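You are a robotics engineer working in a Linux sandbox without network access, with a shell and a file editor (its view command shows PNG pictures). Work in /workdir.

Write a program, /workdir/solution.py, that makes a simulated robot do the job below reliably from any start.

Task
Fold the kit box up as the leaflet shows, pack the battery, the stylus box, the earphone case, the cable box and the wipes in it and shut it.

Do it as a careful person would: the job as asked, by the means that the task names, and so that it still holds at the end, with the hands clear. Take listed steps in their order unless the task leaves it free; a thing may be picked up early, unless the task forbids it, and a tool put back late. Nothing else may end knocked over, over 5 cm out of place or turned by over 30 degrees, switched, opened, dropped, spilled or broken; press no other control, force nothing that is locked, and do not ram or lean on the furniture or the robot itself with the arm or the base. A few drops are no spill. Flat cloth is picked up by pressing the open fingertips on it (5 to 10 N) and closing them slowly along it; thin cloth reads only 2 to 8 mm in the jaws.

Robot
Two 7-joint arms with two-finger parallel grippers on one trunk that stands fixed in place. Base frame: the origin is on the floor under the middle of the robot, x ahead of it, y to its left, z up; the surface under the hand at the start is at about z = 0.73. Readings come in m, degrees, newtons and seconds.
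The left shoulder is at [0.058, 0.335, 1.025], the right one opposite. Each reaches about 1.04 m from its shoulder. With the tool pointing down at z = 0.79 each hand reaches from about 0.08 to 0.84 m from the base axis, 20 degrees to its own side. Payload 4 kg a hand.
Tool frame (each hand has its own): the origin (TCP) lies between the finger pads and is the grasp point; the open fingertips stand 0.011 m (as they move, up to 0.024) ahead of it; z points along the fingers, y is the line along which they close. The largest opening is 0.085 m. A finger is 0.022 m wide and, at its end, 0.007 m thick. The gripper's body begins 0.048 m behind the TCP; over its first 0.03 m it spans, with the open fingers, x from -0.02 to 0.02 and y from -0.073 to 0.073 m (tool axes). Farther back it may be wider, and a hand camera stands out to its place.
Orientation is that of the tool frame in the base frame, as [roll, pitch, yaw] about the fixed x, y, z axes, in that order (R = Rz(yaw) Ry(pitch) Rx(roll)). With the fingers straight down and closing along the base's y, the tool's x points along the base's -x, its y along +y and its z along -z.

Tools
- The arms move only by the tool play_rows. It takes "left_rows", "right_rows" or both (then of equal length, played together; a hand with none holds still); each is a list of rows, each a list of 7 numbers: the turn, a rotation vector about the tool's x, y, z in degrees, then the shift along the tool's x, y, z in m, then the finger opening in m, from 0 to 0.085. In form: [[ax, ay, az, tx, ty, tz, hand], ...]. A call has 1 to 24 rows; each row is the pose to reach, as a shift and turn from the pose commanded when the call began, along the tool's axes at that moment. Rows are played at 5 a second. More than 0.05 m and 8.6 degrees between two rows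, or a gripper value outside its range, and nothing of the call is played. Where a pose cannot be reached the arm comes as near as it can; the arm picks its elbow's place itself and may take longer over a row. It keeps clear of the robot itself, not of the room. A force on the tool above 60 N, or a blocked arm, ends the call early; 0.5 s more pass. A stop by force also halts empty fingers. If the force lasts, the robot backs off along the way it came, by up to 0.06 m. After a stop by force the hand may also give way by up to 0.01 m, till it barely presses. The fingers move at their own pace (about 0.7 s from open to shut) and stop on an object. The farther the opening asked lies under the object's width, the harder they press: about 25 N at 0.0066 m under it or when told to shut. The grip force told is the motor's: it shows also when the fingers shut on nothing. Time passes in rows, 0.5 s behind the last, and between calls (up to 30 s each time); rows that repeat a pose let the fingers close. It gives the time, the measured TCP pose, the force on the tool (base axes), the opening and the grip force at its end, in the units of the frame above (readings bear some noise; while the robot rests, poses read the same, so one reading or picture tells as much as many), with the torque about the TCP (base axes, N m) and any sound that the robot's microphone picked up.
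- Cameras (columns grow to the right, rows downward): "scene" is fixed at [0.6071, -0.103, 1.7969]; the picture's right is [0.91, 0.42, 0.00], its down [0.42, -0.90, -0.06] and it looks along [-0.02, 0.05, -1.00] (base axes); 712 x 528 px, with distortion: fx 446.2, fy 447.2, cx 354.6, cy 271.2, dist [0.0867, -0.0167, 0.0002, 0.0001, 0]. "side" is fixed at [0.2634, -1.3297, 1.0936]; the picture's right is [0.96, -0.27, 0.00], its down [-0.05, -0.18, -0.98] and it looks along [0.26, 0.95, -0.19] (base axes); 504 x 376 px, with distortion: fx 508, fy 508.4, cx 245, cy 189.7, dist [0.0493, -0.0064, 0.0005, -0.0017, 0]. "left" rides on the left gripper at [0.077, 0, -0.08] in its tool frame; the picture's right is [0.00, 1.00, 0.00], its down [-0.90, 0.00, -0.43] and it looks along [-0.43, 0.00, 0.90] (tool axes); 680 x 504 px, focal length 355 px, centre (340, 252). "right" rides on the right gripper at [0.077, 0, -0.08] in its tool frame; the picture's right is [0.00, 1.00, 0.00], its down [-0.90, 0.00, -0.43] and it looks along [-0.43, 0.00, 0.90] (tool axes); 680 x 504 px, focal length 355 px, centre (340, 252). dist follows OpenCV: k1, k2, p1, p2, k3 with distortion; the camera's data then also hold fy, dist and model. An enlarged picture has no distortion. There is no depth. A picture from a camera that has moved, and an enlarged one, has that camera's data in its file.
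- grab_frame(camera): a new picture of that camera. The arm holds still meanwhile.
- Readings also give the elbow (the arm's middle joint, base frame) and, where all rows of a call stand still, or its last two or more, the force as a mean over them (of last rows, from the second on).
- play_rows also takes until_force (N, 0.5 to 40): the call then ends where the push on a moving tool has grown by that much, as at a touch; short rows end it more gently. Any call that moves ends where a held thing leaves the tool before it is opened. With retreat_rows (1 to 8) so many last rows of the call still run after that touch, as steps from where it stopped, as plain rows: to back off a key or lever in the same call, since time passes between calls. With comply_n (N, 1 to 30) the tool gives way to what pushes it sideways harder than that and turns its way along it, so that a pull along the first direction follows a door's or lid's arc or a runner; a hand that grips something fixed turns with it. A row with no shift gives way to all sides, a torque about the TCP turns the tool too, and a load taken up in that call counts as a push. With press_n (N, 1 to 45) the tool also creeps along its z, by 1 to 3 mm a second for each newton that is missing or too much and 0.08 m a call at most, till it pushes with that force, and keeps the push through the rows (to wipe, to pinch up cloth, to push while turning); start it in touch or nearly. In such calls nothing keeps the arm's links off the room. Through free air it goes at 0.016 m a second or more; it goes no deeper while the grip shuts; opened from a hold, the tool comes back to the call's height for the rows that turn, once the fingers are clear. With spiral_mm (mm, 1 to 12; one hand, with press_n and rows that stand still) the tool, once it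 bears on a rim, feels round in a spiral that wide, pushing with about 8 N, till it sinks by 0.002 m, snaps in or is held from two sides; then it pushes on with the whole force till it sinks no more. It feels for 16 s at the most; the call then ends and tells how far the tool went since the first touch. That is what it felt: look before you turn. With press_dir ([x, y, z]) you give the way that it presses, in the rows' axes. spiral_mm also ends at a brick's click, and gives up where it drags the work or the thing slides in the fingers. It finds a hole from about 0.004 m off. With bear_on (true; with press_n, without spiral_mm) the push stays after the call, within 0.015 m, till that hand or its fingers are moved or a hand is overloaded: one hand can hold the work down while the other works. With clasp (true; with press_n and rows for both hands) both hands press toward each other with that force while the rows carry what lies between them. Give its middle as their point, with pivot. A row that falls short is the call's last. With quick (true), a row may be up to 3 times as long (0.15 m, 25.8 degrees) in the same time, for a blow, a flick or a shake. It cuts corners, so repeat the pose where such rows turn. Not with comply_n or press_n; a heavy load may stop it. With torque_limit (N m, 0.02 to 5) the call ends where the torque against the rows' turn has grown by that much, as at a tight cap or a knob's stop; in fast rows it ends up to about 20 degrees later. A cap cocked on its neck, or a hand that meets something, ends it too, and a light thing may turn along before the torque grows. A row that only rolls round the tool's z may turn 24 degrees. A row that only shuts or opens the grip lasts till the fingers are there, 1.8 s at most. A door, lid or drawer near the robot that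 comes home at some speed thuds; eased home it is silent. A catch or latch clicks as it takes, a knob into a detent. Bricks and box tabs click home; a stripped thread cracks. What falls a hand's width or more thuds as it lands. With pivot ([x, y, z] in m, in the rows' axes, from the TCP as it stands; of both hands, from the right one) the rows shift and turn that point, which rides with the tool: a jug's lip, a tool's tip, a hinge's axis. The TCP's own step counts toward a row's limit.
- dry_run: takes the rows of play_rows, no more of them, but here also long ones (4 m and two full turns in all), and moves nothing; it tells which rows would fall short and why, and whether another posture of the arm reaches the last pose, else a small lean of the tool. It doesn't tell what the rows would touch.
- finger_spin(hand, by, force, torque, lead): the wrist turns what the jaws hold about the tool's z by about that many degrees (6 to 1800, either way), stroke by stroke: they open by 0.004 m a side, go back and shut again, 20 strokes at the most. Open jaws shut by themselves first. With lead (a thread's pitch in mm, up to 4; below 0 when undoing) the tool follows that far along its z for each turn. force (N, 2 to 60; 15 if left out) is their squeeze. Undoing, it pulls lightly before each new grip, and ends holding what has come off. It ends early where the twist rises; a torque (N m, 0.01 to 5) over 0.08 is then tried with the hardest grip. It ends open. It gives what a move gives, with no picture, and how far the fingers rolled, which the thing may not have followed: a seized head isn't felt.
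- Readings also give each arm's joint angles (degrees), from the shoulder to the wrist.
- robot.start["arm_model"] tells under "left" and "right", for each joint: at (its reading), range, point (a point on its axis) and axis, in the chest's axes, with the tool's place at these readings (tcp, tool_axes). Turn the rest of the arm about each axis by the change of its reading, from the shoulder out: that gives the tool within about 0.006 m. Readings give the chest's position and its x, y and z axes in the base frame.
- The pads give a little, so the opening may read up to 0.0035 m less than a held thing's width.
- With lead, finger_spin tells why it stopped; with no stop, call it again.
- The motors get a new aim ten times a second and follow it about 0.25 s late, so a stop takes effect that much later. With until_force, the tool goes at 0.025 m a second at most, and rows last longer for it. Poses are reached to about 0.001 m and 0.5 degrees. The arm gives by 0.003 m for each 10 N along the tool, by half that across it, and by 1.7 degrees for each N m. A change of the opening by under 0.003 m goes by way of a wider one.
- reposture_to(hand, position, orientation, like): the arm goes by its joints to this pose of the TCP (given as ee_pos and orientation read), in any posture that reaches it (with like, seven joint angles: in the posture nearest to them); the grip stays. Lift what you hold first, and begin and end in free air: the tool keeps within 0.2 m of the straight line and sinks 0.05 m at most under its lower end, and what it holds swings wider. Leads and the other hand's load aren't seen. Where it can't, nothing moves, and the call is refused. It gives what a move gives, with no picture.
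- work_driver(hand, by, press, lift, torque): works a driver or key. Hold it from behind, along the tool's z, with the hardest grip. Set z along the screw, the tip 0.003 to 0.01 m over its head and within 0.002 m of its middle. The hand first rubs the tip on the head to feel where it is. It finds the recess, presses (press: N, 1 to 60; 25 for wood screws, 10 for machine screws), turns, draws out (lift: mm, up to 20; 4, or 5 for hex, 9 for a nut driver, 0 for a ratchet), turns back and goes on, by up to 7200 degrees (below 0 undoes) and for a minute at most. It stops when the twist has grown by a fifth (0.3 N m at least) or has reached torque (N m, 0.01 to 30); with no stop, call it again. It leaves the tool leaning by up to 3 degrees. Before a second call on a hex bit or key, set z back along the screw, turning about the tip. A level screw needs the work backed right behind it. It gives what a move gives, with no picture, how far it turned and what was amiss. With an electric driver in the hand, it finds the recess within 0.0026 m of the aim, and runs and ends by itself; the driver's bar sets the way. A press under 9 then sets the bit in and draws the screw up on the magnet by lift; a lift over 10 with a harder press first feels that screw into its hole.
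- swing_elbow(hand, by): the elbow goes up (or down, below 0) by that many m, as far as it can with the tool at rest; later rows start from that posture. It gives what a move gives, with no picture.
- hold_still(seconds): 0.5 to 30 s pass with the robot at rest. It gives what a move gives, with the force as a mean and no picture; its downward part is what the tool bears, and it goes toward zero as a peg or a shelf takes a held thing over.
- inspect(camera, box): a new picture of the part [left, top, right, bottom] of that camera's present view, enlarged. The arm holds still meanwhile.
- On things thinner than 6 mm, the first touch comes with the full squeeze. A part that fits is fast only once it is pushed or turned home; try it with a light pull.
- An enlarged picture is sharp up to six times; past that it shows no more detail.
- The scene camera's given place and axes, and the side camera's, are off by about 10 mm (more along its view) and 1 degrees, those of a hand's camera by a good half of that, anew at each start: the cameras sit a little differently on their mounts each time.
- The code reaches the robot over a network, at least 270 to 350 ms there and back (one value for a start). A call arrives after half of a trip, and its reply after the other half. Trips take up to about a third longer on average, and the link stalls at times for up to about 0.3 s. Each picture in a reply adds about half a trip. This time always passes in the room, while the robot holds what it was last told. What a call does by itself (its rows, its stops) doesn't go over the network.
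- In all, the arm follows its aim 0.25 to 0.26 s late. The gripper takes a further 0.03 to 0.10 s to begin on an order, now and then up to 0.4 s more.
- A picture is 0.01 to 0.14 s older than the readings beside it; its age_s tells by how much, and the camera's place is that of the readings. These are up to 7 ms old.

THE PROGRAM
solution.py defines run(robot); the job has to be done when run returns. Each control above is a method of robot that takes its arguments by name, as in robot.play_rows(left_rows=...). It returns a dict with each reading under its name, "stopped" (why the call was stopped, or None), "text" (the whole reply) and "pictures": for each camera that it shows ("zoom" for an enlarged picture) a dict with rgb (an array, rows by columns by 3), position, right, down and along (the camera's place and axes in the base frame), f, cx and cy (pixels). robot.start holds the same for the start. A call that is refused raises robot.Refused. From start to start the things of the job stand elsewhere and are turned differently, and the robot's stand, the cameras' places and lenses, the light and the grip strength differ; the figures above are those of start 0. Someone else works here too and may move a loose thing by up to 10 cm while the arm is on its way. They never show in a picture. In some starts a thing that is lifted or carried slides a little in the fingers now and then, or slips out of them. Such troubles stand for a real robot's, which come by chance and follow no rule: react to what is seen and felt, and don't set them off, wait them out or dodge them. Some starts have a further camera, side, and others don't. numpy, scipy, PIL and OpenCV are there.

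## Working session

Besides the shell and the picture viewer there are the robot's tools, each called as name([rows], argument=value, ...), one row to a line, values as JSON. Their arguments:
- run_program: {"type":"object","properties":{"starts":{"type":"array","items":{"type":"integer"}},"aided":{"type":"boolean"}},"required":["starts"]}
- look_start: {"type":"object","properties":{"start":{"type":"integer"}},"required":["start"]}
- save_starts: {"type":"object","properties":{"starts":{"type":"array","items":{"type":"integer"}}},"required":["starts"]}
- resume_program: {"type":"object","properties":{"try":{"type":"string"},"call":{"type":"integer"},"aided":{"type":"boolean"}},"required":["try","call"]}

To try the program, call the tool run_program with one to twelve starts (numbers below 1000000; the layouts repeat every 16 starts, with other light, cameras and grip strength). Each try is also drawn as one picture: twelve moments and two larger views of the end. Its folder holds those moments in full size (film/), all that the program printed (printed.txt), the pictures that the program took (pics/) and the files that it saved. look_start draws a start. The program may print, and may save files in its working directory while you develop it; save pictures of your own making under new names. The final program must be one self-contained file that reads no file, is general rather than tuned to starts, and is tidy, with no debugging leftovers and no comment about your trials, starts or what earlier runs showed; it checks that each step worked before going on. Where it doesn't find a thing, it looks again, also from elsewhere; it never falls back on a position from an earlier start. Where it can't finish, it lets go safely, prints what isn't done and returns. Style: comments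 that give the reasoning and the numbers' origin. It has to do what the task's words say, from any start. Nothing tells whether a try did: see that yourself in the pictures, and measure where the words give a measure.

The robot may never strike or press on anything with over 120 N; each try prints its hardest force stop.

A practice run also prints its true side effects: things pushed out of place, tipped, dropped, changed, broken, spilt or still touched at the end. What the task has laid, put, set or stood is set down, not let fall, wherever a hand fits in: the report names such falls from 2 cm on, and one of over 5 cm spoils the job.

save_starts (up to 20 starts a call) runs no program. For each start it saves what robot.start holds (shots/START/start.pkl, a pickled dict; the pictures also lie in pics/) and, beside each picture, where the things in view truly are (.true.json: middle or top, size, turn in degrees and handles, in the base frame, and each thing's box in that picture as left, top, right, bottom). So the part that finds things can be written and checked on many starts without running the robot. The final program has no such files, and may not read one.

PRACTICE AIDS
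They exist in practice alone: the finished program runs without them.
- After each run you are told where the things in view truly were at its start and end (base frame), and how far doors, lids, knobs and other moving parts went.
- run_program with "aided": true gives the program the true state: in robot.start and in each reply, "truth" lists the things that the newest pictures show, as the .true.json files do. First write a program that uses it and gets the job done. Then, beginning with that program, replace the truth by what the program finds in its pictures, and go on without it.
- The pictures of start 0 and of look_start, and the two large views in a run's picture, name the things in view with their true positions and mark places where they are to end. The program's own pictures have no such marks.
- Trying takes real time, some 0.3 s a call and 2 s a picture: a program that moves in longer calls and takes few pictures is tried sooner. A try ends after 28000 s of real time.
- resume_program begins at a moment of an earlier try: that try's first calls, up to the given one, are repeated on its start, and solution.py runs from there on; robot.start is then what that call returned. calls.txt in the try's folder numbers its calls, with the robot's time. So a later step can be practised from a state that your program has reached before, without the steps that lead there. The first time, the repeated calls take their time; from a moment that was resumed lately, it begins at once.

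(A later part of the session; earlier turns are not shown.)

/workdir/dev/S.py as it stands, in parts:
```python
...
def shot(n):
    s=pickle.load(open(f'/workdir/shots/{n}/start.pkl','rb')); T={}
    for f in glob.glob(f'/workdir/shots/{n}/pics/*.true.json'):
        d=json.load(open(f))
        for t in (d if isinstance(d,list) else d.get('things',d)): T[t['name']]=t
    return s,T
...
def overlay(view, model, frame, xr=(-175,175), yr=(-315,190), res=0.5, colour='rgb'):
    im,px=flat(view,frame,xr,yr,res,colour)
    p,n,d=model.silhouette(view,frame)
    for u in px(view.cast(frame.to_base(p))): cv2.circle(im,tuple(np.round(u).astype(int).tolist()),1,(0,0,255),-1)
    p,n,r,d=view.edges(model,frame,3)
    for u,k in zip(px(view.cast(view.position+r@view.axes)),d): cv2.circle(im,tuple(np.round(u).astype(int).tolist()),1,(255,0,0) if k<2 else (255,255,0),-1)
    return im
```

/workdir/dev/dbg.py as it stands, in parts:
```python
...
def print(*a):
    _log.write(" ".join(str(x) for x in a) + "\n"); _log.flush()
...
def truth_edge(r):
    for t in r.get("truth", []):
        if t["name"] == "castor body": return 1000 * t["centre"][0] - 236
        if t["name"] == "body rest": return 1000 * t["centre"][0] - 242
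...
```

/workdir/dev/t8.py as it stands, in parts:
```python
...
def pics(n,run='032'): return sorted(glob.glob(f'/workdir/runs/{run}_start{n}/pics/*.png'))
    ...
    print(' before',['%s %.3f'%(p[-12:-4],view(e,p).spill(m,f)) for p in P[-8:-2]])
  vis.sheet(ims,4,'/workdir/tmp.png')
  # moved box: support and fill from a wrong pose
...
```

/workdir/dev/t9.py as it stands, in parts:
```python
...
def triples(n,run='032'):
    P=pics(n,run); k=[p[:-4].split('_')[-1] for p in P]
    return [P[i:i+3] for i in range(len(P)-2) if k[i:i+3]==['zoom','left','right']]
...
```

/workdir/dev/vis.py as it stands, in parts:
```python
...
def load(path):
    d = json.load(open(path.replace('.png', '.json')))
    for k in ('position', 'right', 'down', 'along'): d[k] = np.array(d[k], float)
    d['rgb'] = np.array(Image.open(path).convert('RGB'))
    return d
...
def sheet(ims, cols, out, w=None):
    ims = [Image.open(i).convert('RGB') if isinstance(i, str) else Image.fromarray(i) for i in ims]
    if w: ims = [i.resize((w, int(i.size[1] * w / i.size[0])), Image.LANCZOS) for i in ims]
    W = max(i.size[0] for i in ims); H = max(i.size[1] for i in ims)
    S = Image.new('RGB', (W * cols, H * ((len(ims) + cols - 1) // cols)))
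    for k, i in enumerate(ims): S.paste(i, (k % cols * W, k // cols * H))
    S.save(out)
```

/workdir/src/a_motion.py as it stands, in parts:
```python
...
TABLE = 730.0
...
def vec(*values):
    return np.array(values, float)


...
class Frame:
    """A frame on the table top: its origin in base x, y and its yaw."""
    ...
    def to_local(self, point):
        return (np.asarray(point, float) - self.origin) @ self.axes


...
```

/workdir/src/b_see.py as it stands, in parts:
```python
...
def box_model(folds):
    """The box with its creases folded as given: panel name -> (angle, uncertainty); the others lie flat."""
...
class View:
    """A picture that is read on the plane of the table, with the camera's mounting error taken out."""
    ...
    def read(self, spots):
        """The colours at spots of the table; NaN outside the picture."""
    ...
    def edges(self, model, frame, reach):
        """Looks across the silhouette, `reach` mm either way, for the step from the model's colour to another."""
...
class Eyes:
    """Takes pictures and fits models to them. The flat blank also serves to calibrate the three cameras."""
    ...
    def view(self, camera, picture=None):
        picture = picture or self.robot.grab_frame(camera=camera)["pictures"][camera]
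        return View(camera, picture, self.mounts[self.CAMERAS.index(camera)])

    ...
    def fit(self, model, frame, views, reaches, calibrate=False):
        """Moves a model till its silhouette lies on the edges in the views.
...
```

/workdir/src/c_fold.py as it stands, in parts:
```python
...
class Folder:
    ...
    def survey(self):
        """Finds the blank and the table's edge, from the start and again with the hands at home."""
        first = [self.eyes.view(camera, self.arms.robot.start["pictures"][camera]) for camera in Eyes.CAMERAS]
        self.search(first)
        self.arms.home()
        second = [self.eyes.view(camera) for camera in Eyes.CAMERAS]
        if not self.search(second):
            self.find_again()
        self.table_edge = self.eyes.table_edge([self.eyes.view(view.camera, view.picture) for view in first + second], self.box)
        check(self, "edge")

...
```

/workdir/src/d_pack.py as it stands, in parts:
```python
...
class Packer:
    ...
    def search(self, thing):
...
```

```bash
cd /workdir; L(){ sed -E 's/ [A-Z]+=-?0\b//g' runs/034_start$1/log.txt | cut -c1-150; }; for n in 16 17 18 19 20 21 23 25 26 29 30 31; do echo "$n: $(L $n | grep -E '^(half|edge) ' | grep -v '^half l.* w[1-9]' | awk '{gsub(/[\[\]]/," "); printf "%s z%s F(%s,%s,%s) | ", ($1=="half"?"h":"E"), $5,$7,$8,$9}' | cut -c1-420)"; done
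```

```text
16: h z0.1 F(-6.9,0.9,0.2) | E z0. F(-14.8,-1.1,6.7) | h z-0.1 F(7.3,1.2,6.5) | E z-0.3 F(16.8,-1.3,5.9) | h z-0.1 F(0.,2.8,2.7) | E z-0.2 F(-0.6,21.2,5.7) | h z-0.4 F(11.3,0.2,5.4) | E z-0.2 F(18.7,0.7,5.2) | h z0.3 F(-9.1,-0.9,0.5) | E z-0. F(-14.3,-0.4,4.3) | h z-0.2 F(-1.,-7.1,8.3) | E z-0.1 F(-0.,-20.1,5.1) | 
17: h z1.3 F(-7.7,0.7,1.1) | E z0. F(-16.,1.4,4.9) | h z-0.3 F(6.,0.3,5.7) | E z-0.2 F(16.4,0.2,4.4) | h z-0.2 F(-1.6,8.7,7.9) | E z-0.3 F(-1.7,17.6,4.9) | h z-0.2 F(10.9,0.,5.8) | E z-0.1 F(16.9,0.8,5.9) | h z0.1 F(-9.1,0.6,1.2) | E z-0. F(-0.1,-0.7,1.3) | h z1.6 F(-9.3,0.4,0.2) | E z-0.2 F(-15.3,-0.9,7.4) | h z-0.5 F(0.8,-7.3,6.7) | E z0. F(0.6,-16.7,3.9) | 
18: h z0.1 F(-8.1,1.8,-0.1) | E z-0.2 F(-13.2,-0.4,7.7) | h z-0.2 F(8.4,-0.6,5.8) | E z0.1 F(15.7,0.3,6.) | h z-0. F(0.4,6.6,5.5) | E z-0.2 F(1.,18.,2.7) | 
19: h z0.2 F(-8.5,1.5,0.2) | E z-0.2 F(-13.9,0.2,5.7) | h z-0. F(5.6,0.6,8.3) | E z-0.1 F(16.3,-0.3,6.8) | h z-0. F(0.3,7.5,4.3) | E z-0.3 F(2.6,18.6,2.4) | h z0. F(8.3,-1.3,4.6) | E z-0.2 F(18.5,2.2,8.) | h z-0. F(-6.5,-0.5,1.3) | E z-0.3 F(-15.1,0.,6.9) | h z-0.2 F(0.6,-8.3,6.5) | E z-0.2 F(-0.7,-20.3,7.3) | 
20: h z2. F(-12.6,2.7,0.7) | E z-0.3 F(-12.9,0.1,8.4) | h z-0.2 F(7.6,0.6,7.7) | E z-0.3 F(16.1,1.8,6.) | h z-0.2 F(1.,6.,0.5) | E z-0.4 F(1.4,20.7,8.4) | h z-0.1 F(6.9,1.5,6.3) | E z-0.3 F(16.5,-0.8,8.2) | h z2.6 F(-0.8,0.1,1.4) | E z2.6 F(-5.5,1.,9.4) | h z2.7 F(-1.1,-0.1,2.9) | E z2.6 F(-4.,-0.9,5.9) | h z2.5 F(-0.2,-0.2,1.5) | E z2.8 F(-2.9,-0.6,4.9) | h z4. F(-0.1,-0.,0.) | E z2.4 F(-3.8,1.,6.7) | 
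21: h z-0.1 F(6.4,2.,5.2) | E z-0.1 F(15.1,0.5,7.9) | h z4.1 F(-0.2,0.7,0.5) | E z2.5 F(-4.7,-0.3,9.9) | h z-0.1 F(-8.9,-1.5,4.1) | E z-0.2 F(-14.4,-1.2,2.4) | h z-0.1 F(0.,8.2,5.4) | E z-0.1 F(0.8,20.6,5.4) | h z-0.2 F(12.1,1.1,7.) | E z-0.2 F(15.5,-0.9,6.9) | h z4. F(-0.2,0.1,-0.2) | E z2.4 F(-6.,-0.7,10.2) | h z4.3 F(0.4,-0.1,0.2) | E z2.8 F(-2.6,-0.8,3.3) | h z2.6 F(-3.4,-0.9,3.1) | E z3.1 F(-0.8,0.3,0.3) | h z0.2 F(
23: h z0.2 F(-9.3,0.7,-0.3) | E z-0. F(-14.9,0.9,9.1) | h z-0.2 F(5.3,-0.6,7.6) | E z-0.5 F(14.6,-0.1,8.3) | h z-0.2 F(-1.2,8.8,3.8) | E z-0.1 F(-0.1,20.5,7.9) | h z0. F(8.3,-0.3,7.6) | E z-0.4 F(14.9,2.,6.7) | h z3.2 F(-0.2,0.8,0.) | E z2.5 F(-4.8,-0.5,7.4) | h z5.8 F(-0.2,0.6,0.) | E z2.5 F(-5.7,-0.8,10.1) | h z5.7 F(0.,-0.7,-0.4) | E z2.3 F(-4.9,1.5,10.4) | h z4.7 F(0.8,-0.7,0.6) | E z2.5 F(-3.9,0.5,7.3) | 
25: h z0.9 F(0.7,-0.6,0.2) | E z2.6 F(-3.5,0.9,7.3) | h z0. F(0.1,-0.7,0.6) | E z-0.2 F(-10.7,2.,3.6) | h z2.6 F(4.9,0.8,10.2) | E z2.5 F(6.9,-1.7,10.9) | h z2.5 F(6.1,-0.6,9.) | E z2.5 F(7.4,-0.2,12.3) | h z2.4 F(6.3,0.1,10.3) | E z2.4 F(6.1,-1.6,11.5) | h z2.5 F(6.6,0.1,11.8) | E z2.7 F(7.7,-1.3,11.6) | 
26: h z1. F(-10.8,0.9,-0.8) | E z-0.1 F(-15.1,-0.1,9.6) | h z-0.2 F(5.4,0.3,7.8) | E z-0.2 F(15.7,1.4,5.3) | h z-0.1 F(-0.8,7.8,2.6) | E z-0.2 F(1.,20.8,7.2) | h z-0.1 F(-0.2,8.9,6.8) | E z0. F(1.4,19.3,0.6) | h z-0.3 F(7.4,-0.8,6.5) | E z-0.3 F(16.1,-0.8,5.8) | h z4.4 F(1.3,0.6,0.1) | E z2.8 F(-3.3,1.4,5.6) | h z2.2 F(-11.5,1.7,0.3) | E z-0.1 F(-14.8,-2.3,9.6) | h z-0. F(-0.2,-6.5,6.1) | E z-0.3 F(-1.6,-22.8,8.1) | 
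29: h z-0.1 F(9.8,0.,3.9) | E z-0.2 F(14.2,0.6,6.6) | h z-0. F(-4.9,-0.4,7.4) | E z-0.1 F(-15.4,3.4,4.8) | h z-0.1 F(0.4,6.9,6.6) | E z-0.1 F(-6.3,20.2,6.4) | h z-0.3 F(9.7,0.1,6.6) | E z-0.3 F(16.9,-0.1,5.5) | h z0.6 F(-5.4,1.9,-0.5) | E z0. F(-0.4,0.1,-0.1) | h z-0.1 F(-7.5,-0.,2.9) | E z-0.1 F(-13.9,-0.4,3.1) | h z0.1 F(-1.6,-7.6,2.5) | E z-0.2 F(-0.,-19.4,10.1) | 
30: h z-0.3 F(6.7,1.4,5.8) | E z-0.4 F(14.9,0.1,7.2) | h z-0.1 F(-10.8,-1.4,6.5) | E z-0.2 F(-15.7,1.4,2.1) | h z-0. F(-1.3,5.2,6.4) | E z-0.2 F(-1.3,17.,3.6) | 
31: h z-0.3 F(7.7,0.8,8.2) | E z-0.2 F(15.9,-0.9,4.7) | h z0.1 F(-7.5,1.8,0.6) | E z-0.2 F(-15.,-0.1,5.4) | h z-0.1 F(0.3,9.8,6.) | E z-0.2 F(-0.7,20.6,4.5) | 
```

```bash
cd /workdir; L(){ sed -E 's/ [A-Z]+=-?0\b//g' runs/034_start$1/log.txt | cut -c1-150; }; L 25 | head -24; echo; L 17 | sed -n '/ wing /,$p' | head -12; echo; L 29 | sed -n '/ wing /,$p' | head -12; echo; for n in 16 17 18 19 20 21 23 26 29 30 31; do echo $n $(L $n | grep 'measured err' | awk '{gsub(/[\[\]]/," "); e=sqrt($3*$3+$4*$4); printf "%.1f/%.1f ", e,$5}'); done
```

```text
== find the blank t0
  # search 0.86 445.08
     found err [8.2 4.2] -1.5 at [ 523. -111.] -2.5
  # search 0.96 776.76
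     found err [13.2  7.4] 2.1 at [ 517. -113.] -6.1
    edge 334 true 338
== fold up the sides and ears t21
  # measure 471.17 0.00 2.59 4.12 0.15
     measured err [10.7  3.3] 1.9 at [ 520. -109.] -5.9
  # measure 657.23 0.00 0.38 1.45 0.21
     measured err [10.3  1.8] 1.7 at [ 521. -108.] -5.7
pin l [39.2 -0.7  2.3] F [ 0.   0.  16.2] w0.0  t37
half r [-161.4   -1.4    0.9] F [ 0.7 -0.6  0.2] w0.1  t42
edge r [-150.9   -1.4    2.6] F [-3.5  0.9  7.3] w0.1  t44
  # measure 660.58 0.00 -0.51 -0.67 0.08
     measured err [10.6  1.7] 1.6 at [ 520. -108.] -5.6
pin l [40.6 -1.   2.5] F [ 0.5 -0.9 14.2] w0.0  t56
half r [-160.9   -0.3    0. ] F [ 0.1 -0.7  0.6] w0.1  t61
edge r [-156.6   -0.6   -0.2] F [-10.7   2.    3.6] w0.1  t63
arc r [-146.9   -0.2   37.1] F [-8.7  3.   6.2] w0.1  t66
crease r [-98.2   2.2  17.2] F [-7.8  0.8 14.5] w0.1  t72
  # stands 0.02
    side RBE=-10 RFE=-10 RS=81 err [-1.  1.] 1.6
squeeze r [-116.7   55.2   22.7] F [-2.6 -0.1 -0.7] w7.4  t92

    wing LBE=92 LW=96 LS=89 RBE=101 RS=89 err [ 3. -1.] -0.1
  # measure 260.45 0.00 3.21 -1.13 -0.42
     measured err [-0.2 -0.7] -0.2 at [ 530. -222.] -0.6
pin l [  42.8 -179.5    2.4] F [-3.3  2.1 15.2] w0.0  t263
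half r [-154.7 -201.     0.1] F [-9.1  0.6  1.2] w0.1  t268
STOP stopped in row 3 (left hand): the arm was blocked; the commanded pose is now the measured one
edge r [-155.2 -201.4   -0. ] F [-0.1 -0.7  1.3] w0.1 stopped in row 3 (left hand):  t270
  # measure 261.83 0.00 -0.75 -0.34 0.09
     measured err [ 0.  -0.6] 0.2 at [ 531. -222.] -0.5
pin l [  44.6 -181.     2.4] F [-1.4 -0.8 15.5] w0.0  t284
half r [-153.4 -200.9    1.6] F [-9.3  0.4  0.2] w0.1  t289
edge r [-152.8 -200.9   -0.2] F [-15.3  -0.9   7.4] w0.1  t290

    wing LBE=101 LW=96 LS=90 RBE=93 RS=90 err [ 3. -1.] -0.3
  # measure 241.96 0.00 2.42 -0.93 -0.58
     measured err [ 0.6 -0.1] 0.3 at [ 526. -159.] -0.6
pin l [  46.4 -180.1    2.4] F [-0.5 -0.2 12.9] w0.0  t277
half r [-152.5 -200.3    0.6] F [-5.4  1.9 -0.5] w0.0  t282
STOP stopped in row 3 (left hand): the arm was blocked; the commanded pose is now the measured one
edge r [-152.4 -200.1    0. ] F [-0.4  0.1 -0.1] w0.0 stopped in row 3 (left hand):  t284
  # measure 241.00 0.00 0.72 0.27 0.30
     measured err [ 0.5 -0.1] 0.3 at [ 528. -159.] -0.3
pin l [  45.9 -178.2    2.2] F [-1.7  2.2 18. ] w0.0  t297
half r [-153.2 -200.1   -0.1] F [-7.5 -0.   2.9] w0.0  t303
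edge r [-152.4 -199.9   -0.1] F [-13.9  -0.4   3.1] w0.0  t304

16 0.8/0.6 0.6/0.6 1.1/0.2 0.9/0.3 1.9/0.3 1.0/9.3 0.6/9.6 0.7/9.6 2.7/0.3 0.9/0.2 1.0/0.2 0.5/0.4
17 0.3/-0.3 0.4/-0.3 0.4/0.2 0.2/-0.2 0.3/-0.3 0.5/0.1 0.7/-0.2 0.6/0.2 0.9/0.0 1.1/-0.1 1.2/-0.4 0.3/-0.2 0.9/-0.1
18 0.6/-0.3 0.4/-0.2 1.1/-0.4 0.9/-0.4 1.1/-0.4
19 0.6/-0.5 0.6/-0.3 0.6/-2.0 0.5/-2.0 0.6/-0.2 0.8/-0.2 0.5/-0.4 0.8/-0.2 0.3/-0.2 0.6/-0.3 1.7/-0.2
20 0.7/-0.2 0.8/-0.2 1.2/-0.4 0.8/-0.2 1.1/-0.2 0.2/0.9 0.4/1.2 0.8/1.3 0.7/1.3 0.6/1.4
21 1.2/0.1 1.3/0.0 0.4/0.3 0.6/0.3 1.1/0.3 1.2/0.3 0.7/11.5 1.1/11.9 0.5/12.0 0.7/12.0 0.7/12.0 0.5/11.9 0.6/0.2 0.9/0.3 1.4/0.2 1.3/0.3
23 0.4/-0.1 0.4/-0.2 0.2/-0.2 0.4/-0.2 0.1/-0.2 0.3/-0.0 0.4/0.2 0.1/-0.3 0.9/-0.2 0.6/-0.1
26 0.8/0.2 0.6/0.1 0.2/-0.1 0.9/-0.1 0.9/-0.1 0.7/-0.1 0.4/6.3 1.1/6.4 0.9/6.5 0.7/6.3 0.3/0.0 1.5/0.1 2.4/0.5 2.3/0.5
29 0.4/0.3 0.4/0.3 1.1/0.3 0.8/-0.1 1.1/-0.2 0.7/-0.0 0.6/0.3 0.5/0.3 0.7/-0.1 1.6/-0.3 0.8/-0.3 1.1/-0.1 0.7/-0.1
30 0.3/0.3 0.1/0.2 0.9/0.3 1.0/0.4 0.9/0.4
31 0.7/0.2 0.7/0.2 1.1/0.2 1.1/0.1 1.2/0.0
```

```bash
cd /workdir/dev; cat > t11.py <<'E'
from t9 import *
n=int(sys.argv[1]); run=sys.argv[2]; P=pics(n,run); T=triples(n,run)
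e=Eyes(type('R',(),{'start':{'pictures':{'scene':None}}})); m=box_model({})
sets=[[P[2],P[0],P[1]],P[4:7],T[0],T[1]]; ims=[]
for k,ps in enumerate(sets):
    vs=[view(e,p) for p in ps]
    if k<2:
        s,b=vs[0].search(m,vec(500,-120),vec(280,330),range(-48,49,3)); b,sup=e.fit(m,b,vs[:1],(12,5)); print('scene',b.origin,b.yaw)
        if k==0: ims+=[overlay(v,m,b,(-220,220),(-330,220),1.2) for v in vs[1:]]
    b,sup=e.fit(m,b,vs,(30,12,5,3) if k<2 else (14,6,3),calibrate=True); print(k,b.origin,'%.1f'%b.yaw,'%.0f'%sup,e.mounts.ravel(), [len(v.edges(m,b,3)[0]) for v in vs])
    ims+=[overlay(v,m,b,(-220,220),(-330,220),1.2) for v in vs[1:]]
vis.sheet(ims,4,'/workdir/tmp.png')
E
python3 t11.py 25 034
```

```text
scene [ 528.7 -107.9  730. ] -4.253509511159648
0 [ 522.6 -110.8  730. ] -2.5 1190 [ -5.2  -2.2  17.5  -0.2  -0.2   1.8  -1.8 -12.5  -6.   -0.5  -0.2   0.6   3.7   9.2  15.6   0.8   0.3  -2.1] [437, 143, 93]
scene [ 522.4 -110.8  730. ] -2.4338371911064445
1 [ 517. -113.  730.] -6.1 955 [-10.1  -4.8  18.1  -0.1  -0.3  -1.8   0.2  -0.4  -1.2  -0.2   0.8  -2.8  -3.6  -8.8  34.8   0.9   2.2  -5. ] [470, 95, 60]
2 [ 520.  -109.2  730. ] -5.9 471 [ -7.9  -7.8  17.5   0.2  -0.4  -1.6   8.3  -6.6   5.4   0.5   1.5  -2.2   4.5 -14.4  44.2   1.2   3.2  -4.5] [343, 89, 26]
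3 [ 520.6 -107.8  730. ] -5.7 657 [ -5.7  -8.6  17.7   0.2  -0.4  -1.4  17.1   0.3   9.5  -0.5   2.6  -1.9   6.4 -15.4  46.2   1.3   3.3  -4.3] [446, 52, 65]
```

View /workdir/tmp.png

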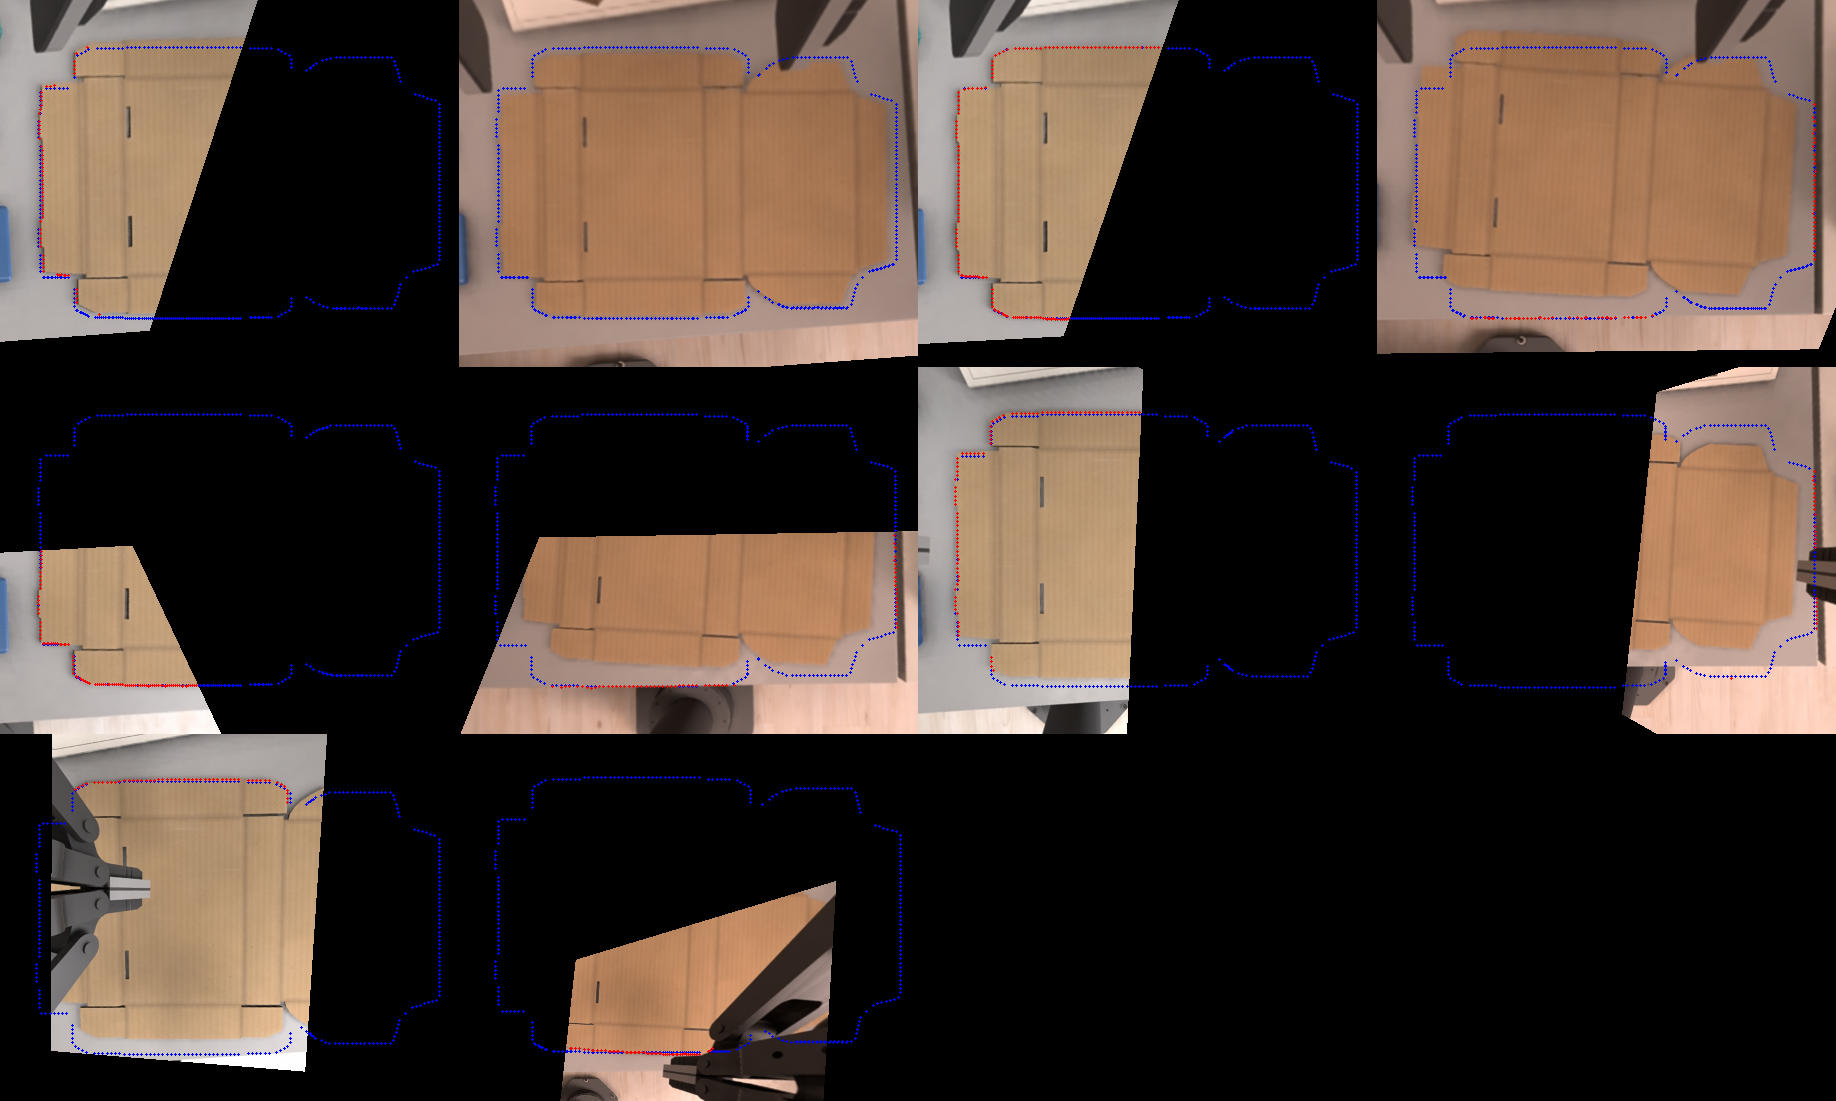

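save_starts(starts=[25,100,101,102,103,104,105,106,107,108,109,110,111,112,113,114,115,116,117,118])

```text
shots/25: start.pkl, pics/000_scene.true.json, pics/000_right.true.json, pics/000_left.true.json, pics/000_side.true.json
shots/100: start.pkl, pics/000_scene.true.json, pics/000_right.true.json, pics/000_left.true.json, pics/000_side.true.json
shots/101: start.pkl, pics/000_scene.true.json, pics/000_right.true.json, pics/000_left.true.json, pics/000_side.true.json
shots/102: start.pkl, pics/000_scene.true.json, pics/000_right.true.json, pics/000_left.true.json, pics/000_side.true.json
shots/103: start.pkl, pics/000_scene.true.json, pics/000_right.true.json, pics/000_left.true.json, pics/000_side.true.json
shots/104: start.pkl, pics/000_scene.true.json, pics/000_right.true.json, pics/000_left.true.json, pics/000_side.true.json
shots/105: start.pkl, pics/000_scene.true.json, pics/000_right.true.json, pics/000_left.true.json, pics/000_side.true.json
shots/106: start.pkl, pics/000_scene.true.json, pics/000_right.true.json, pics/000_left.true.json, pics/000_side.true.json
shots/107: start.pkl, pics/000_scene.true.json, pics/000_right.true.json, pics/000_left.true.json, pics/000_side.true.json
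shots/108: start.pkl, pics/000_scene.true.json, pics/000_right.true.json, pics/000_left.true.json, pics/000_side.true.json
shots/109: start.pkl, pics/000_scene.true.json, pics/000_right.true.json, pics/000_left.true.json, pics/000_side.true.json
shots/110: start.pkl, pics/000_scene.true.json, pics/000_right.true.json, pics/000_left.true.json, pics/000_side.true.json
shots/111: start.pkl, pics/000_scene.true.json, pics/000_right.true.json, pics/000_left.true.json, pics/000_side.true.json
shots/112: start.pkl, pics/000_scene.true.json, pics/000_right.true.json, pics/000_left.true.json, pics/000_side.true.json
shots/113: start.pkl, pics/000_scene.true.json, pics/000_right.true.json, pics/000_left.true.json, pics/000_side.true.json
shots/114: start.pkl, pics/000_scene.true.json, pics/000_right.true.json, pics/000_left.true.json, pics/000_side.true.json
shots/115: start.pkl, pics/000_scene.true.json, pics/000_right.true.json, pics/000_left.true.json, pics/000_side.true.json
shots/116: start.pkl, pics/000_scene.true.json, pics/000_right.true.json, pics/000_left.true.json, pics/000_side.true.json
shots/117: start.pkl, pics/000_scene.true.json, pics/000_right.true.json, pics/000_left.true.json, pics/000_side.true.json
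shots/118: start.pkl, pics/000_scene.true.json, pics/000_right.true.json, pics/000_left.true.json, pics/000_side.true.json
```

save_starts(starts=[119,120,121,122,123,124,125,126,127,128,129,130,131,132,133,134,135,136,137,138])

```text
shots/119: start.pkl, pics/000_scene.true.json, pics/000_right.true.json, pics/000_left.true.json, pics/000_side.true.json
shots/120: start.pkl, pics/000_scene.true.json, pics/000_right.true.json, pics/000_left.true.json, pics/000_side.true.json
shots/121: start.pkl, pics/000_scene.true.json, pics/000_right.true.json, pics/000_left.true.json, pics/000_side.true.json
shots/122: start.pkl, pics/000_scene.true.json, pics/000_right.true.json, pics/000_left.true.json, pics/000_side.true.json
shots/123: start.pkl, pics/000_scene.true.json, pics/000_right.true.json, pics/000_left.true.json, pics/000_side.true.json
shots/124: start.pkl, pics/000_scene.true.json, pics/000_right.true.json, pics/000_left.true.json, pics/000_side.true.json
shots/125: start.pkl, pics/000_scene.true.json, pics/000_right.true.json, pics/000_left.true.json, pics/000_side.true.json
shots/126: start.pkl, pics/000_scene.true.json, pics/000_right.true.json, pics/000_left.true.json, pics/000_side.true.json
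shots/127: start.pkl, pics/000_scene.true.json, pics/000_right.true.json, pics/000_left.true.json, pics/000_side.true.json
shots/128: start.pkl, pics/000_scene.true.json, pics/000_right.true.json, pics/000_left.true.json, pics/000_side.true.json
shots/129: start.pkl, pics/000_scene.true.json, pics/000_right.true.json, pics/000_left.true.json, pics/000_side.true.json
shots/130: start.pkl, pics/000_scene.true.json, pics/000_right.true.json, pics/000_left.true.json, pics/000_side.true.json
shots/131: start.pkl, pics/000_scene.true.json, pics/000_right.true.json, pics/000_left.true.json, pics/000_side.true.json
shots/132: start.pkl, pics/000_scene.true.json, pics/000_right.true.json, pics/000_left.true.json, pics/000_side.true.json
shots/133: start.pkl, pics/000_scene.true.json, pics/000_right.true.json, pics/000_left.true.json, pics/000_side.true.json
shots/134: start.pkl, pics/000_scene.true.json, pics/000_right.true.json, pics/000_left.true.json, pics/000_side.true.json
shots/135: start.pkl, pics/000_scene.true.json, pics/000_right.true.json, pics/000_left.true.json, pics/000_side.true.json
shots/136: start.pkl, pics/000_scene.true.json, pics/000_right.true.json, pics/000_left.true.json, pics/000_side.true.json
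shots/137: start.pkl, pics/000_scene.true.json, pics/000_right.true.json, pics/000_left.true.json, pics/000_side.true.json
shots/138: start.pkl, pics/000_scene.true.json, pics/000_right.true.json, pics/000_left.true.json, pics/000_side.true.json
```

```bash
cd /workdir; L(){ sed -E 's/ [A-Z]+=-?0\b//g' runs/034_start$1/log.txt | cut -c1-150; }; for n in 18 30 31; do echo "--- $n"; L $n | sed -n '/^pinch l/,/ locked/p' | grep -v '^    *l '; done; for n in 16 17 19 20 21 23 26 29; do echo "$n $(L $n | grep -E '^(over|half l.* w[1-9]|most|shut l|    rolled|    up)' | sed -E 's/ t[0-9]+$//; s/ [LR]BE=[0-9]+//g' | tr -s ' ' | tr '\n' '|')"; done
```

```text
--- 18
pinch l [ -0.3 129.9  19.5] F [-0.4  5.   1.8] w3.3  t185
up l [-0.5 75.7 68.9] F [-0.4  5.5 -1.5] w3.3  t188
    up BW=1 FW=92 LBE=93 LFE=98 RBE=102 RFE=99 RS=80 WT=-1 err [1. 2.] -0.3
== roll and lock the front wall t190
over l [-65.7  70.4  39.3] F [-1.2  0.3  5.1] w36.6  t195
half l [-65.   63.9  30.9] F [ 0.5  1.9 11.9] w33.5  t197
most l [-64.8  66.9  27.3] F [-0.3 -3.1 13. ] w26.5  t200
shut l [-64.9  69.3  26.9] F [-0.5  0.2  8. ] w22.0  t202
    rolled FW=90 IW=126 LBE=93 RBE=102 RFE=90 RS=86 WT=22 err [1. 2.] -0.3
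top r [58.2 64.7 36.8] F [ 2.  -7.9 56.6] w0.2  t212
top r [50.6 58.4 11. ] F [-0.1  0.4 -0.6] w0.2  t214
STOP stopped in row 6 (left hand): the held thing left the tool; the commanded pose is now the measured one
top r [47.6 57.4  2.7] F [-0.1 -1.4  2.9] w0.2 stopped in row 6 (left hand):  t216
STOP stopped in row 8 (right hand): the force on the tool passed its limit at 70 N (the readings are from after the stop); the commanded pose is now t
top r [47.5 57.3  2.6] F [-1.   1.1  2.2] w0.2 stopped in row 8 (right hand): t218
    locked FW=90 IW=118 LBE=93 LFE=90 LS=88 RBE=102 RFE=90 RS=88 WT=60 err [-3.  6.] 0.5
--- 30
pinch l [  0.7 129.9  16.9] F [0.3 5.2 0.5] w3.5  t188
up l [ 0.2 75.  68. ] F [ 0.4  6.4 -2.3] w3.5  t191
    up BW=2 FW=92 IW=-2 LBE=101 LFE=102 LS=80 RBE=92 RFE=100 WT=-1 err [-0.  2.] -0.4
== roll and lock the front wall t193
over l [-65.9  65.7  44.4] F [ 1.4 -4.7 11.7] w38.5  t199
half l [-66.   63.1  37.8] F [ 0.4  2.6 21. ] w36.4  t201
most l [-65.9  67.8  36.4] F [-2.7  1.9 28.5] w24.1  t202
shut l [-65.9  69.   35.1] F [-3.3  1.5 20.6] w22.6  t204
    rolled FW=90 IW=118 LBE=101 LS=84 RBE=92 RFE=90 RS=84 WT=16 err [-0.  2.] -0.4
top r [60.2 64.4 38.6] F [ 2.  -7.2 46.8] w0.1  t214
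STOP stopped in row 3 (left hand): the held thing left the tool; the commanded pose is now the measured one
top r [62.2 62.5 37.8] F [-0.2  0.2  1.8] w0.1 stopped in row 3 (left hand):  t215
STOP stopped in row 9 (left hand): the held thing left the tool; the commanded pose is now the measured one
top r [50.9 57.7  4.2] F [ 1.2  0.3 -0.3] w0.1 stopped in row 9 (left hand):  t218
STOP stopped in row 13 (right hand): the arm was blocked; the commanded pose is now the measured one
top r [51.9 57.1  2.8] F [-1.4 -1.1  4.9] w0.1 stopped in row 13 (right hand) t222
    locked FW=90 IW=119 LBE=101 LFE=90 LS=88 RBE=92 RFE=90 RS=88 WT=59 err [1. 3.] 0.7
--- 31
pinch l [ -1.3 127.2  20.2] F [-0.  -1.   1.3] w2.9  t186
up l [-1.8 75.4 68.5] F [-2.5  4.8 -3.2] w2.9  t189
    up BW=2 FW=90 IW=-14 LBE=102 LFE=94 LS=81 RBE=92 RFE=94 WT=13 err [1. 3.] -0.8
== roll and lock the front wall t192
over l [-67.   69.7  42.9] F [ 1.7  0.1 12.3] w37.6  t197
half l [-67.   65.8  30.3] F [ 0.5  0.3 10.8] w30.4  t200
most l [-67.5  71.9  24. ] F [-0.5  3.5 11.2] w18.3  t202
shut l [-67.1  72.3  23.9] F [-2.9  3.8  5.4] w18.1  t204
    rolled FW=89 IW=60 LBE=102 LS=90 RBE=92 RFE=90 RS=90 WT=97 err [1. 3.] -0.8
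top r [58.6 69.3 39.3] F [-0.  -2.1 52.7] w0.0  t213
top r [58.8 67.9 38.6] F [ 0.5 -1.7 55.4] w0.0  t215
top r [58.8 67.8 38.4] F [-2.4 -2.5 59.3] w0.0  t217
STOP stopped in row 2 (right hand): the force on the tool passed its limit at 61 N (the readings are from after the stop); the commanded pose is now t
top r [60.1 67.  38.6] F [-0.4 -1.9  1.6] w0.0 stopped in row 2 (right hand): t218
    locked FW=89 IW=63 LBE=102 LFE=90 LS=90 RBE=92 RFE=90 RS=90 WT=96 err [ 2. -0.] -0.8
16  up BW=1 FW=91 IW=-1 LFE=95 RFE=95 RS=79 err [1. 2.] -0.4|over l [-65.7 71.5 40.9] F [ 1.1 -1.1 9.4] w36.6 |half l [-65.6 64.9 33.9] F [ 1.9 1.9 17.9] w33.6 |most l [-66. 69.4 32.5] F [-0.8 1.8 22.7] w23.0 |shut l [-65.7 70.6 31.3] F [ 0.3 0.9 15.5] w20.1 | rolled FW=90 IW=124 LS=86 RFE=90 RS=86 WT=21 err [1. 2.] -0.4|
17  up BW=1 FW=91 IW=-2 LFE=92 LS=78 RFE=92 WT=3 err [0. 1.] -0.6|over l [-64.3 65.5 42.1] F [ 3. -7. 13.5] w39.5 |half l [-64.1 63.5 36.7] F [ 1.2 0.7 22.5] w36.3 |most l [-64.2 69.1 35.7] F [-5.4 2.2 30.7] w22.1 |shut l [-64.4 70.1 34.1] F [-6. 3.2 22.5] w20.5 | rolled BW=1 FW=90 IW=118 LS=85 RFE=90 RS=85 WT=22 err [0. 1.] -0.5|
19  up BW=1 FW=91 LFE=94 RFE=96 RS=80 err [0. 2.] -0.2|over l [-63.6 68.7 40.6] F [ 2. -1.9 8.8] w37.2 |half l [-63.7 63.9 34.9] F [-0.6 6.1 21.2] w35.4 |most l [-63.3 69.1 34.5] F [-1.4 6. 28.9] w21.7 |shut l [-63.5 70.8 33.5] F [-1. 5.2 22.4] w19.6 | rolled FW=90 IW=120 LS=85 RFE=90 RS=85 WT=22 err [0. 2.] -0.2|
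20  up BW=2 FW=92 IW=-2 LFE=104 RFE=104 err [1. 2.] -0.2|over l [-63. 67. 40.4] F [ 2.1 -3. 9.6] w38.7 |half l [-62.9 63.5 34.5] F [-0.1 2.9 23.5] w36.5 |most l [-62.9 67.8 33.4] F [-2.1 4.9 32.5] w25.1 |shut l [-62.9 69.8 32.3] F [-2.7 3.3 21.3] w20.9 | rolled FW=90 IW=117 RFE=90 RS=85 WT=25 err [1. 2.] -0.2|
21  up BW=2 FW=91 IW=-3 LFE=94 RFE=93 RS=80 WT=1 err [1. 2.] -0.2|over l [-64.8 69.9 39.6] F [ 1.3 -1.6 7.8] w37.0 |half l [-64.8 63.8 33.7] F [-0.8 2.3 16.5] w34.6 |most l [-64.8 69. 32.2] F [-0.5 1.1 23.8] w22.1 |shut l [-64.7 70.3 30.9] F [-0.3 3. 17.7] w20.0 | rolled FW=90 IW=122 LS=86 RFE=90 RS=86 WT=25 err [1. 3.] -0.2|
23  up BW=1 FW=92 IW=-2 LFE=101 RFE=105 err [0. 3.] -0.2|over l [-65.3 69.9 39.1] F [ 1.6 -1.5 7.3] w36.5 |half l [-64.9 64.4 33.8] F [ 0.3 2.2 20.1] w34.3 |most l [-65.2 69.3 32.8] F [-2.3 3.4 28.3] w21.4 |shut l [-65.3 70.9 31.7] F [-3.4 2. 20.9] w19.3 | rolled FW=90 IW=123 LS=86 RFE=90 RS=86 WT=24 err [0. 3.] -0.2|
26  up BW=2 FW=93 IW=-3 LFE=106 RFE=108 RS=80 err [-0. 3.] -0.1|over l [-66.7 68.7 42.1] F [ 0.3 -1.7 9.2] w37.2 |half l [-67. 63.8 35.2] F [ 1.3 2.4 20.1] w36.2 |most l [-66.7 68.5 34. ] F [-0.9 2.4 28.4] w24.1 |shut l [-66.7 69.8 32.2] F [-2.4 4.6 17.8] w21.7 | rolled FW=90 IW=119 LS=85 RFE=90 RS=85 WT=22 err [-0. 3.] -0.1|
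29  up FW=91 IW=-1 LFE=96 RFE=94 RS=79 WT=2 err [0. 2.] -0.2|over l [-64.2 68.2 41.5] F [ 2.6 -3.3 10. ] w38.4 |half l [-64.3 63.8 35.4] F [-1.3 1.3 20.7] w35.7 |most l [-64.5 68.4 34.6] F [-4.3 3.7 27.8] w23.6 |shut l [-64.2 70. 33.8] F [-5. 3.3 19.5] w20.0 | rolled FW=90 IW=118 LS=85 RFE=90 RS=85 WT=24 err [0. 2.] -0.2|
```

```bash
cd /workdir; cd dev; cat > t12.py <<'E'
from S import *
import os
G=np.mgrid[300:750:12,-500:400:12].T.reshape(-1,2).astype(float)
rows=[]
for n in sorted(int(d) for d in os.listdir('/workdir/shots')):
    s,T=shot(n); b=T['kit box']; box=Frame(1000*b['centre'][0],1000*b['centre'][1],b['yaw']%360-180)
    e=1000*T['castor body']['centre'][0]-236 if 'castor body' in T else 340
    l=box.to_local(np.c_[G,np.full(len(G),TABLE)]); card=(abs(l[:,0])<100)&(l[:,1]>-250)&(l[:,1]<150)
    table=((abs(l[:,0])>175)|(l[:,1]>190))&(G[:,0]>e+10)&(G[:,0]<e+390)&(G[:,1]>-400)&(G[:,1]<250)
    for c in Eyes.CAMERAS:
        v=View(c,s['pictures'][c],np.zeros(6)); rgb=v.read(G); ok=rgb.min(1)>45
        ch=lambda x:(x[...,::2]-x[...,1:2])/x.mean(-1,keepdims=True)
        t=np.median(rgb[ok&table],0); x=rgb[ok]; w=(x[:,0]-x[:,2])/x.mean(1); o=np.argsort(w); est=np.median(x[o[len(o)//10:len(o)//5]],0)
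        cc=ch(np.median(rgb[ok&card],0)/t) if (ok&card).sum()>20 else np.full(2,np.nan)
        rows.append((n,Eyes.CAMERAS.index(c),*ch(t),t.mean(),*ch(est/t),*ch(v.grey/t),*cc))
R=np.array(rows); np.set_printoptions(precision=3)
for k in range(3):
    r=R[R[:,1]==k]; print(Eyes.CAMERAS[k],len(r),'\n min',np.nanmin(r[:,2:],0),'\n max',np.nanmax(r[:,2:],0))
print(R[np.nanmax(abs(R[:,5:9]),1)>0.035])
E
python3 t12.py
```

```text
scene 56 
 min [ -0.047  -0.083 107.198  -0.037  -0.004  -0.036  -0.016   0.14   -0.241] 
 max [  0.112   0.032 156.428   0.003   0.019   0.011   0.015   0.196  -0.214]
left 56 
 min [-0.039 -0.076 77.971 -0.034 -0.009 -0.026 -0.015  0.147 -0.249] 
 max [  0.128   0.016 165.326   0.001   0.027   0.005   0.023   0.193  -0.215]
right 56 
 min [-0.014 -0.075 93.644 -0.022 -0.015 -0.176 -0.017  0.161 -0.249] 
 max [  0.197   0.029 176.08    0.001   0.036   0.004   0.08    0.192  -0.203]
[[ 25.      2.      0.197  -0.069 128.725  -0.019  -0.009  -0.176   0.08    0.167  -0.244]
 [111.      0.      0.035  -0.018 108.969  -0.037   0.01   -0.028   0.004   0.151  -0.232]
 [116.      2.      0.055  -0.041 149.037  -0.009   0.036  -0.006   0.034   0.178  -0.203]
 [119.      0.      0.059  -0.043 131.528  -0.036   0.016  -0.036   0.01    0.142  -0.224]]
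```

```bash
cd /workdir; L(){ sed -E 's/ [A-Z]+=-?0\b//g' runs/034_start$1/log.txt | cut -c1-170; }; L 19 | sed -n '/^== pack/,$p' | grep -v '# find' | tail -28; cat runs/034_start19/printed.txt | tail -5; for n in 16 17 21 26 29; do echo "$n $(L $n | grep -E '# shut|STOP|Stopped|The box' | cut -c1-70 | tr '\n' '|')"; done; for n in 16 17 19 20 21 23 26 29; do echo "$n $(L $n | grep -E '^(top|SOUND)' | sed -E 's/ w0.*//' | tr -s ' ' | tr '\n' '|' | cut -c1-230)"; done
```

```text
== pack the things t376
  # measure 227.89 0.00 1.33 1.28 0.38
     measured err [-1.5  0.7] -0.2 at [ 450. -178.] 1.8
  # lies battery 108.13 347.15 -14.58
  # lies stylus box -191.54 196.42 -77.92
  # lies earphone case -114.10 199.96 8.46
  # lies cable box -22.89 347.88 88.55
  # lies wipes 83.87 213.73 25.28
  # plan battery left -192.78 -178.20 0
     battery err [3.5 0.5] -0.1 z 0.739 tilt 0
grip l [106.5 347.5   2. ] F [-0.5 -0.3 -0.6] w43.9  t396
  # aim 105.93 346.97
  # held 200.36 -3.01 1.08 0.05
down l [-58.3 -31.7   3. ] F [-0.2  1.  -0.2] w43.9  t406
     battery err [2.  1.2] 0.3 z 0.742 tilt 0
  # lies battery -55.56 -32.82 -0.05
  # plan stylus box left -76.12 1.80 4
     stylus box err [-0.2  2.9] 0.2 z 0.738 tilt 0
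grip l [-189.6  195.1    4.1] F [-0.1 -0.1 -0.3] w23.9  t421
  # aim -191.31 194.86
SHORT left hand out of reach, approached as far as the arm can row 8 (row 8: joint 7 at its end (1 is at the shoulder); short by 0.016 m and 4.0 degrees) 10
SHORT left hand out of reach, approached as far as the arm can row 1 (row 1: joint 7 at its end (1 is at the shoulder); short by 0.005 m and 0.0 degrees) 1
Stopped: the left hand cannot reach its place. Not done: pack the things, shut the lid.
SHORT left hand out of reach, approached as far as the arm can row 1 (row 1: joint 7 at its end (1 is at the shoulder); short by 0.021 m and 7.0 degrees) 3
SHORT left hand out of reach, approached as far as the arm can row 1 (row 1: joint 7 at its end (1 is at the shoulder); short by 0.01 m and 1.0 degrees) 5
16 STOP stopped in row 8 (left hand): the held thing left the tool; the c|STOP stopped in row 3 (right hand): the held thing left the tool; the |  # shut 621.22 0.00 0.01 0.00 -2.82 1.65|The box is folded, packed and shut.|
17 STOP stopped in row 7 (left hand): the held thing left the tool; the c|STOP stopped in row 4 (left hand): the held thing left the tool; the c|STOP stopped in row 3 (left hand): the arm was blocked; the commanded |  # shut 871.09 0.00 0.00 0.00 -1.06 -0.26|The box is folded, packed and shut.|
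21 STOP stopped in row 8 (left hand): the held thing left the tool; the c|STOP stopped in row 3 (left hand): the held thing left the tool; the c|STOP stopped in row 3 (left hand): the arm was blocked; the commanded |STOP stopped in row 4 (right hand): the held thing left the tool; the |  # shut 796.66 0.00 0.00 0.00 0.52 1.07|The box is folded, packed and shut.|
26 STOP stopped in row 9 (left hand): the held thing left the tool; the c|  # shut 668.28 0.00 0.00 0.00 0.26 -0.91|The box is folded, packed and shut.|
29 STOP stopped in row 7 (left hand): the held thing left the tool; the c|STOP stopped in row 3 (left hand): the arm was blocked; the commanded |STOP stopped in row 2 (right hand): the held thing left the tool; the |  # shut 821.69 0.00 0.00 0.00 -1.50 0.43|The box is folded, packed and shut.|
16 SOUND click, click|top r [57.8 67.5 37.3] F [ 0.4 -0.7 2.2]|
17 SOUND click, click|top r [60.1 67.7 39.4] F [-0.5 0.5 3.7]|
19 SOUND click, click|top r [60.4 68.4 38. ] F [ 0.1 -0.1 3.5]|
20 SOUND click, click|top r [59.8 66.2 38. ] F [-0.8 -0.1 3.3]|
21 SOUND click, click|top r [58.8 67.6 39.1] F [-0. -1.6 1.6]|
23 SOUND click, click|top r [60.9 67.9 39.7] F [-0.4 -1.4 0.6]|
26 SOUND click, click|top r [59.8 67.3 37.1] F [-0.3 -1. 3.8]|
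29 SOUND click, click|top r [61. 68.1 39. ] F [-0.4 -0.6 2.7]|
```

```bash
cd /workdir; ls runs/034_start19 | tr '\n' ' '; tail -22 runs/034_start19/calls.txt | cut -c1-200; cat dev/kin.py; python3 - <<'E'
import pickle,numpy as np
s=pickle.load(open('shots/0/start.pkl','rb'))
for h in ('left','right'):
    m=s['arm_model'][h]
    print(h,{k:(v if k!='joints' else None) for k,v in m.items()})
    for j in m['joints']: print('  ',j)
E
```

```text
calls.txt film film.png log.txt pics printed.txt solution.py stage_crease_the_lids_flaps.pkl stage_find_the_blank.pkl stage_fold_up_the_sides_and_ears.pkl stage_pack_the_things.pkl stage_raise_the_back_wall.pkl stage_raise_the_front_wall.pkl stage_roll_and_lock_the_front_wall.pkl stage_square_up_the_box.pkl 206 394.7 s play_rows
207 396.2 s play_rows
208 397.9 s play_rows
209 399.4 s play_rows
210 402.0 s play_rows
211 402.3 s grab_frame
212 404.2 s play_rows
213 406.1 s play_rows
214 408.7 s play_rows
215 409.0 s grab_frame
216 412.7 s play_rows
217 414.5 s play_rows
218 414.8 s grab_frame
219 416.7 s play_rows
220 418.6 s play_rows
221 420.6 s play_rows
222 422.2 s play_rows
223 425.1 s play_rows
224 426.1 s play_rows
225 427.1 s play_rows
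226 428.8 s play_rows
227 429.8 s play_rows
import numpy as np, pickle
from scipy.spatial.transform import Rotation as Rot
MODEL = pickle.load(open('/workdir/shots/9/start.pkl', 'rb'))['arm_model']
CHEST = np.array([0, 0, 1.0248])
def fk(h, q, model=MODEL):
    m = model[h]; R = np.eye(3); t = np.zeros(3); ax = []; pt = []
    for i in range(7):
        a = R @ np.array(m['axis'][i]); a /= np.linalg.norm(a); p = R @ np.array(m['point'][i]) + t
        ax.append(a); pt.append(p + CHEST)
        Q = Rot.from_rotvec(a * np.radians(q[i] - m['at'][i])).as_matrix()
        R = Q @ R; t = Q @ (t - p) + p
    return R @ np.array(m['tcp']) + t + CHEST, R @ np.array(m['tool_axes']).T, np.array(ax), np.array(pt)
def jac(h, q):
    p, R, ax, pt = fk(h, q)
    return np.vstack([np.cross(ax, p - pt).T, ax.T]), p, R
left {'at': [-18.39, 33.09, -52.75, 90.03, 27.42, 70.67, 140.85], 'range': [[-175.0, 175.0], [-126.0, 126.0], [-175.0, 175.0], [2.0, 145.0], [-175.0, 175.0], [-117.0, 117.0], [-175.0, 175.0]], 'point': [[0.06, 0.33, -0.1284], [0.0583, 0.3351, 0.0], [0.1653, 0.3774, 0.1763], [0.2714, 0.4086, 0.3553], [0.4212, 0.2795, 0.2891], [0.4987, 0.2163, 0.2541], [0.4986, 0.2161, 0.0866]], 'axis': [[0.0, 0.0, -1.0], [-0.3155, 0.9489, 0.0], [0.518, 0.1722, 0.8378], [0.4419, 0.7848, -0.4345], [0.7321, -0.5954, -0.3308], [0.6309, 0.7758, 0.0], [0.0002, -0.0002, -1.0]], 'slides': [False, False, False, False, False, False, False], 'tcp': [0.4986, 0.2161, -0.0554], 'tool_axes': [[-1.0, -0.0005, -0.0002], [-0.0005, 1.0, -0.0002], [0.0002, -0.0002, -1.0]]}Traceback (most recent call last):
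  File "<stdin>", line 6, in <module>
KeyError: 'joints'
```

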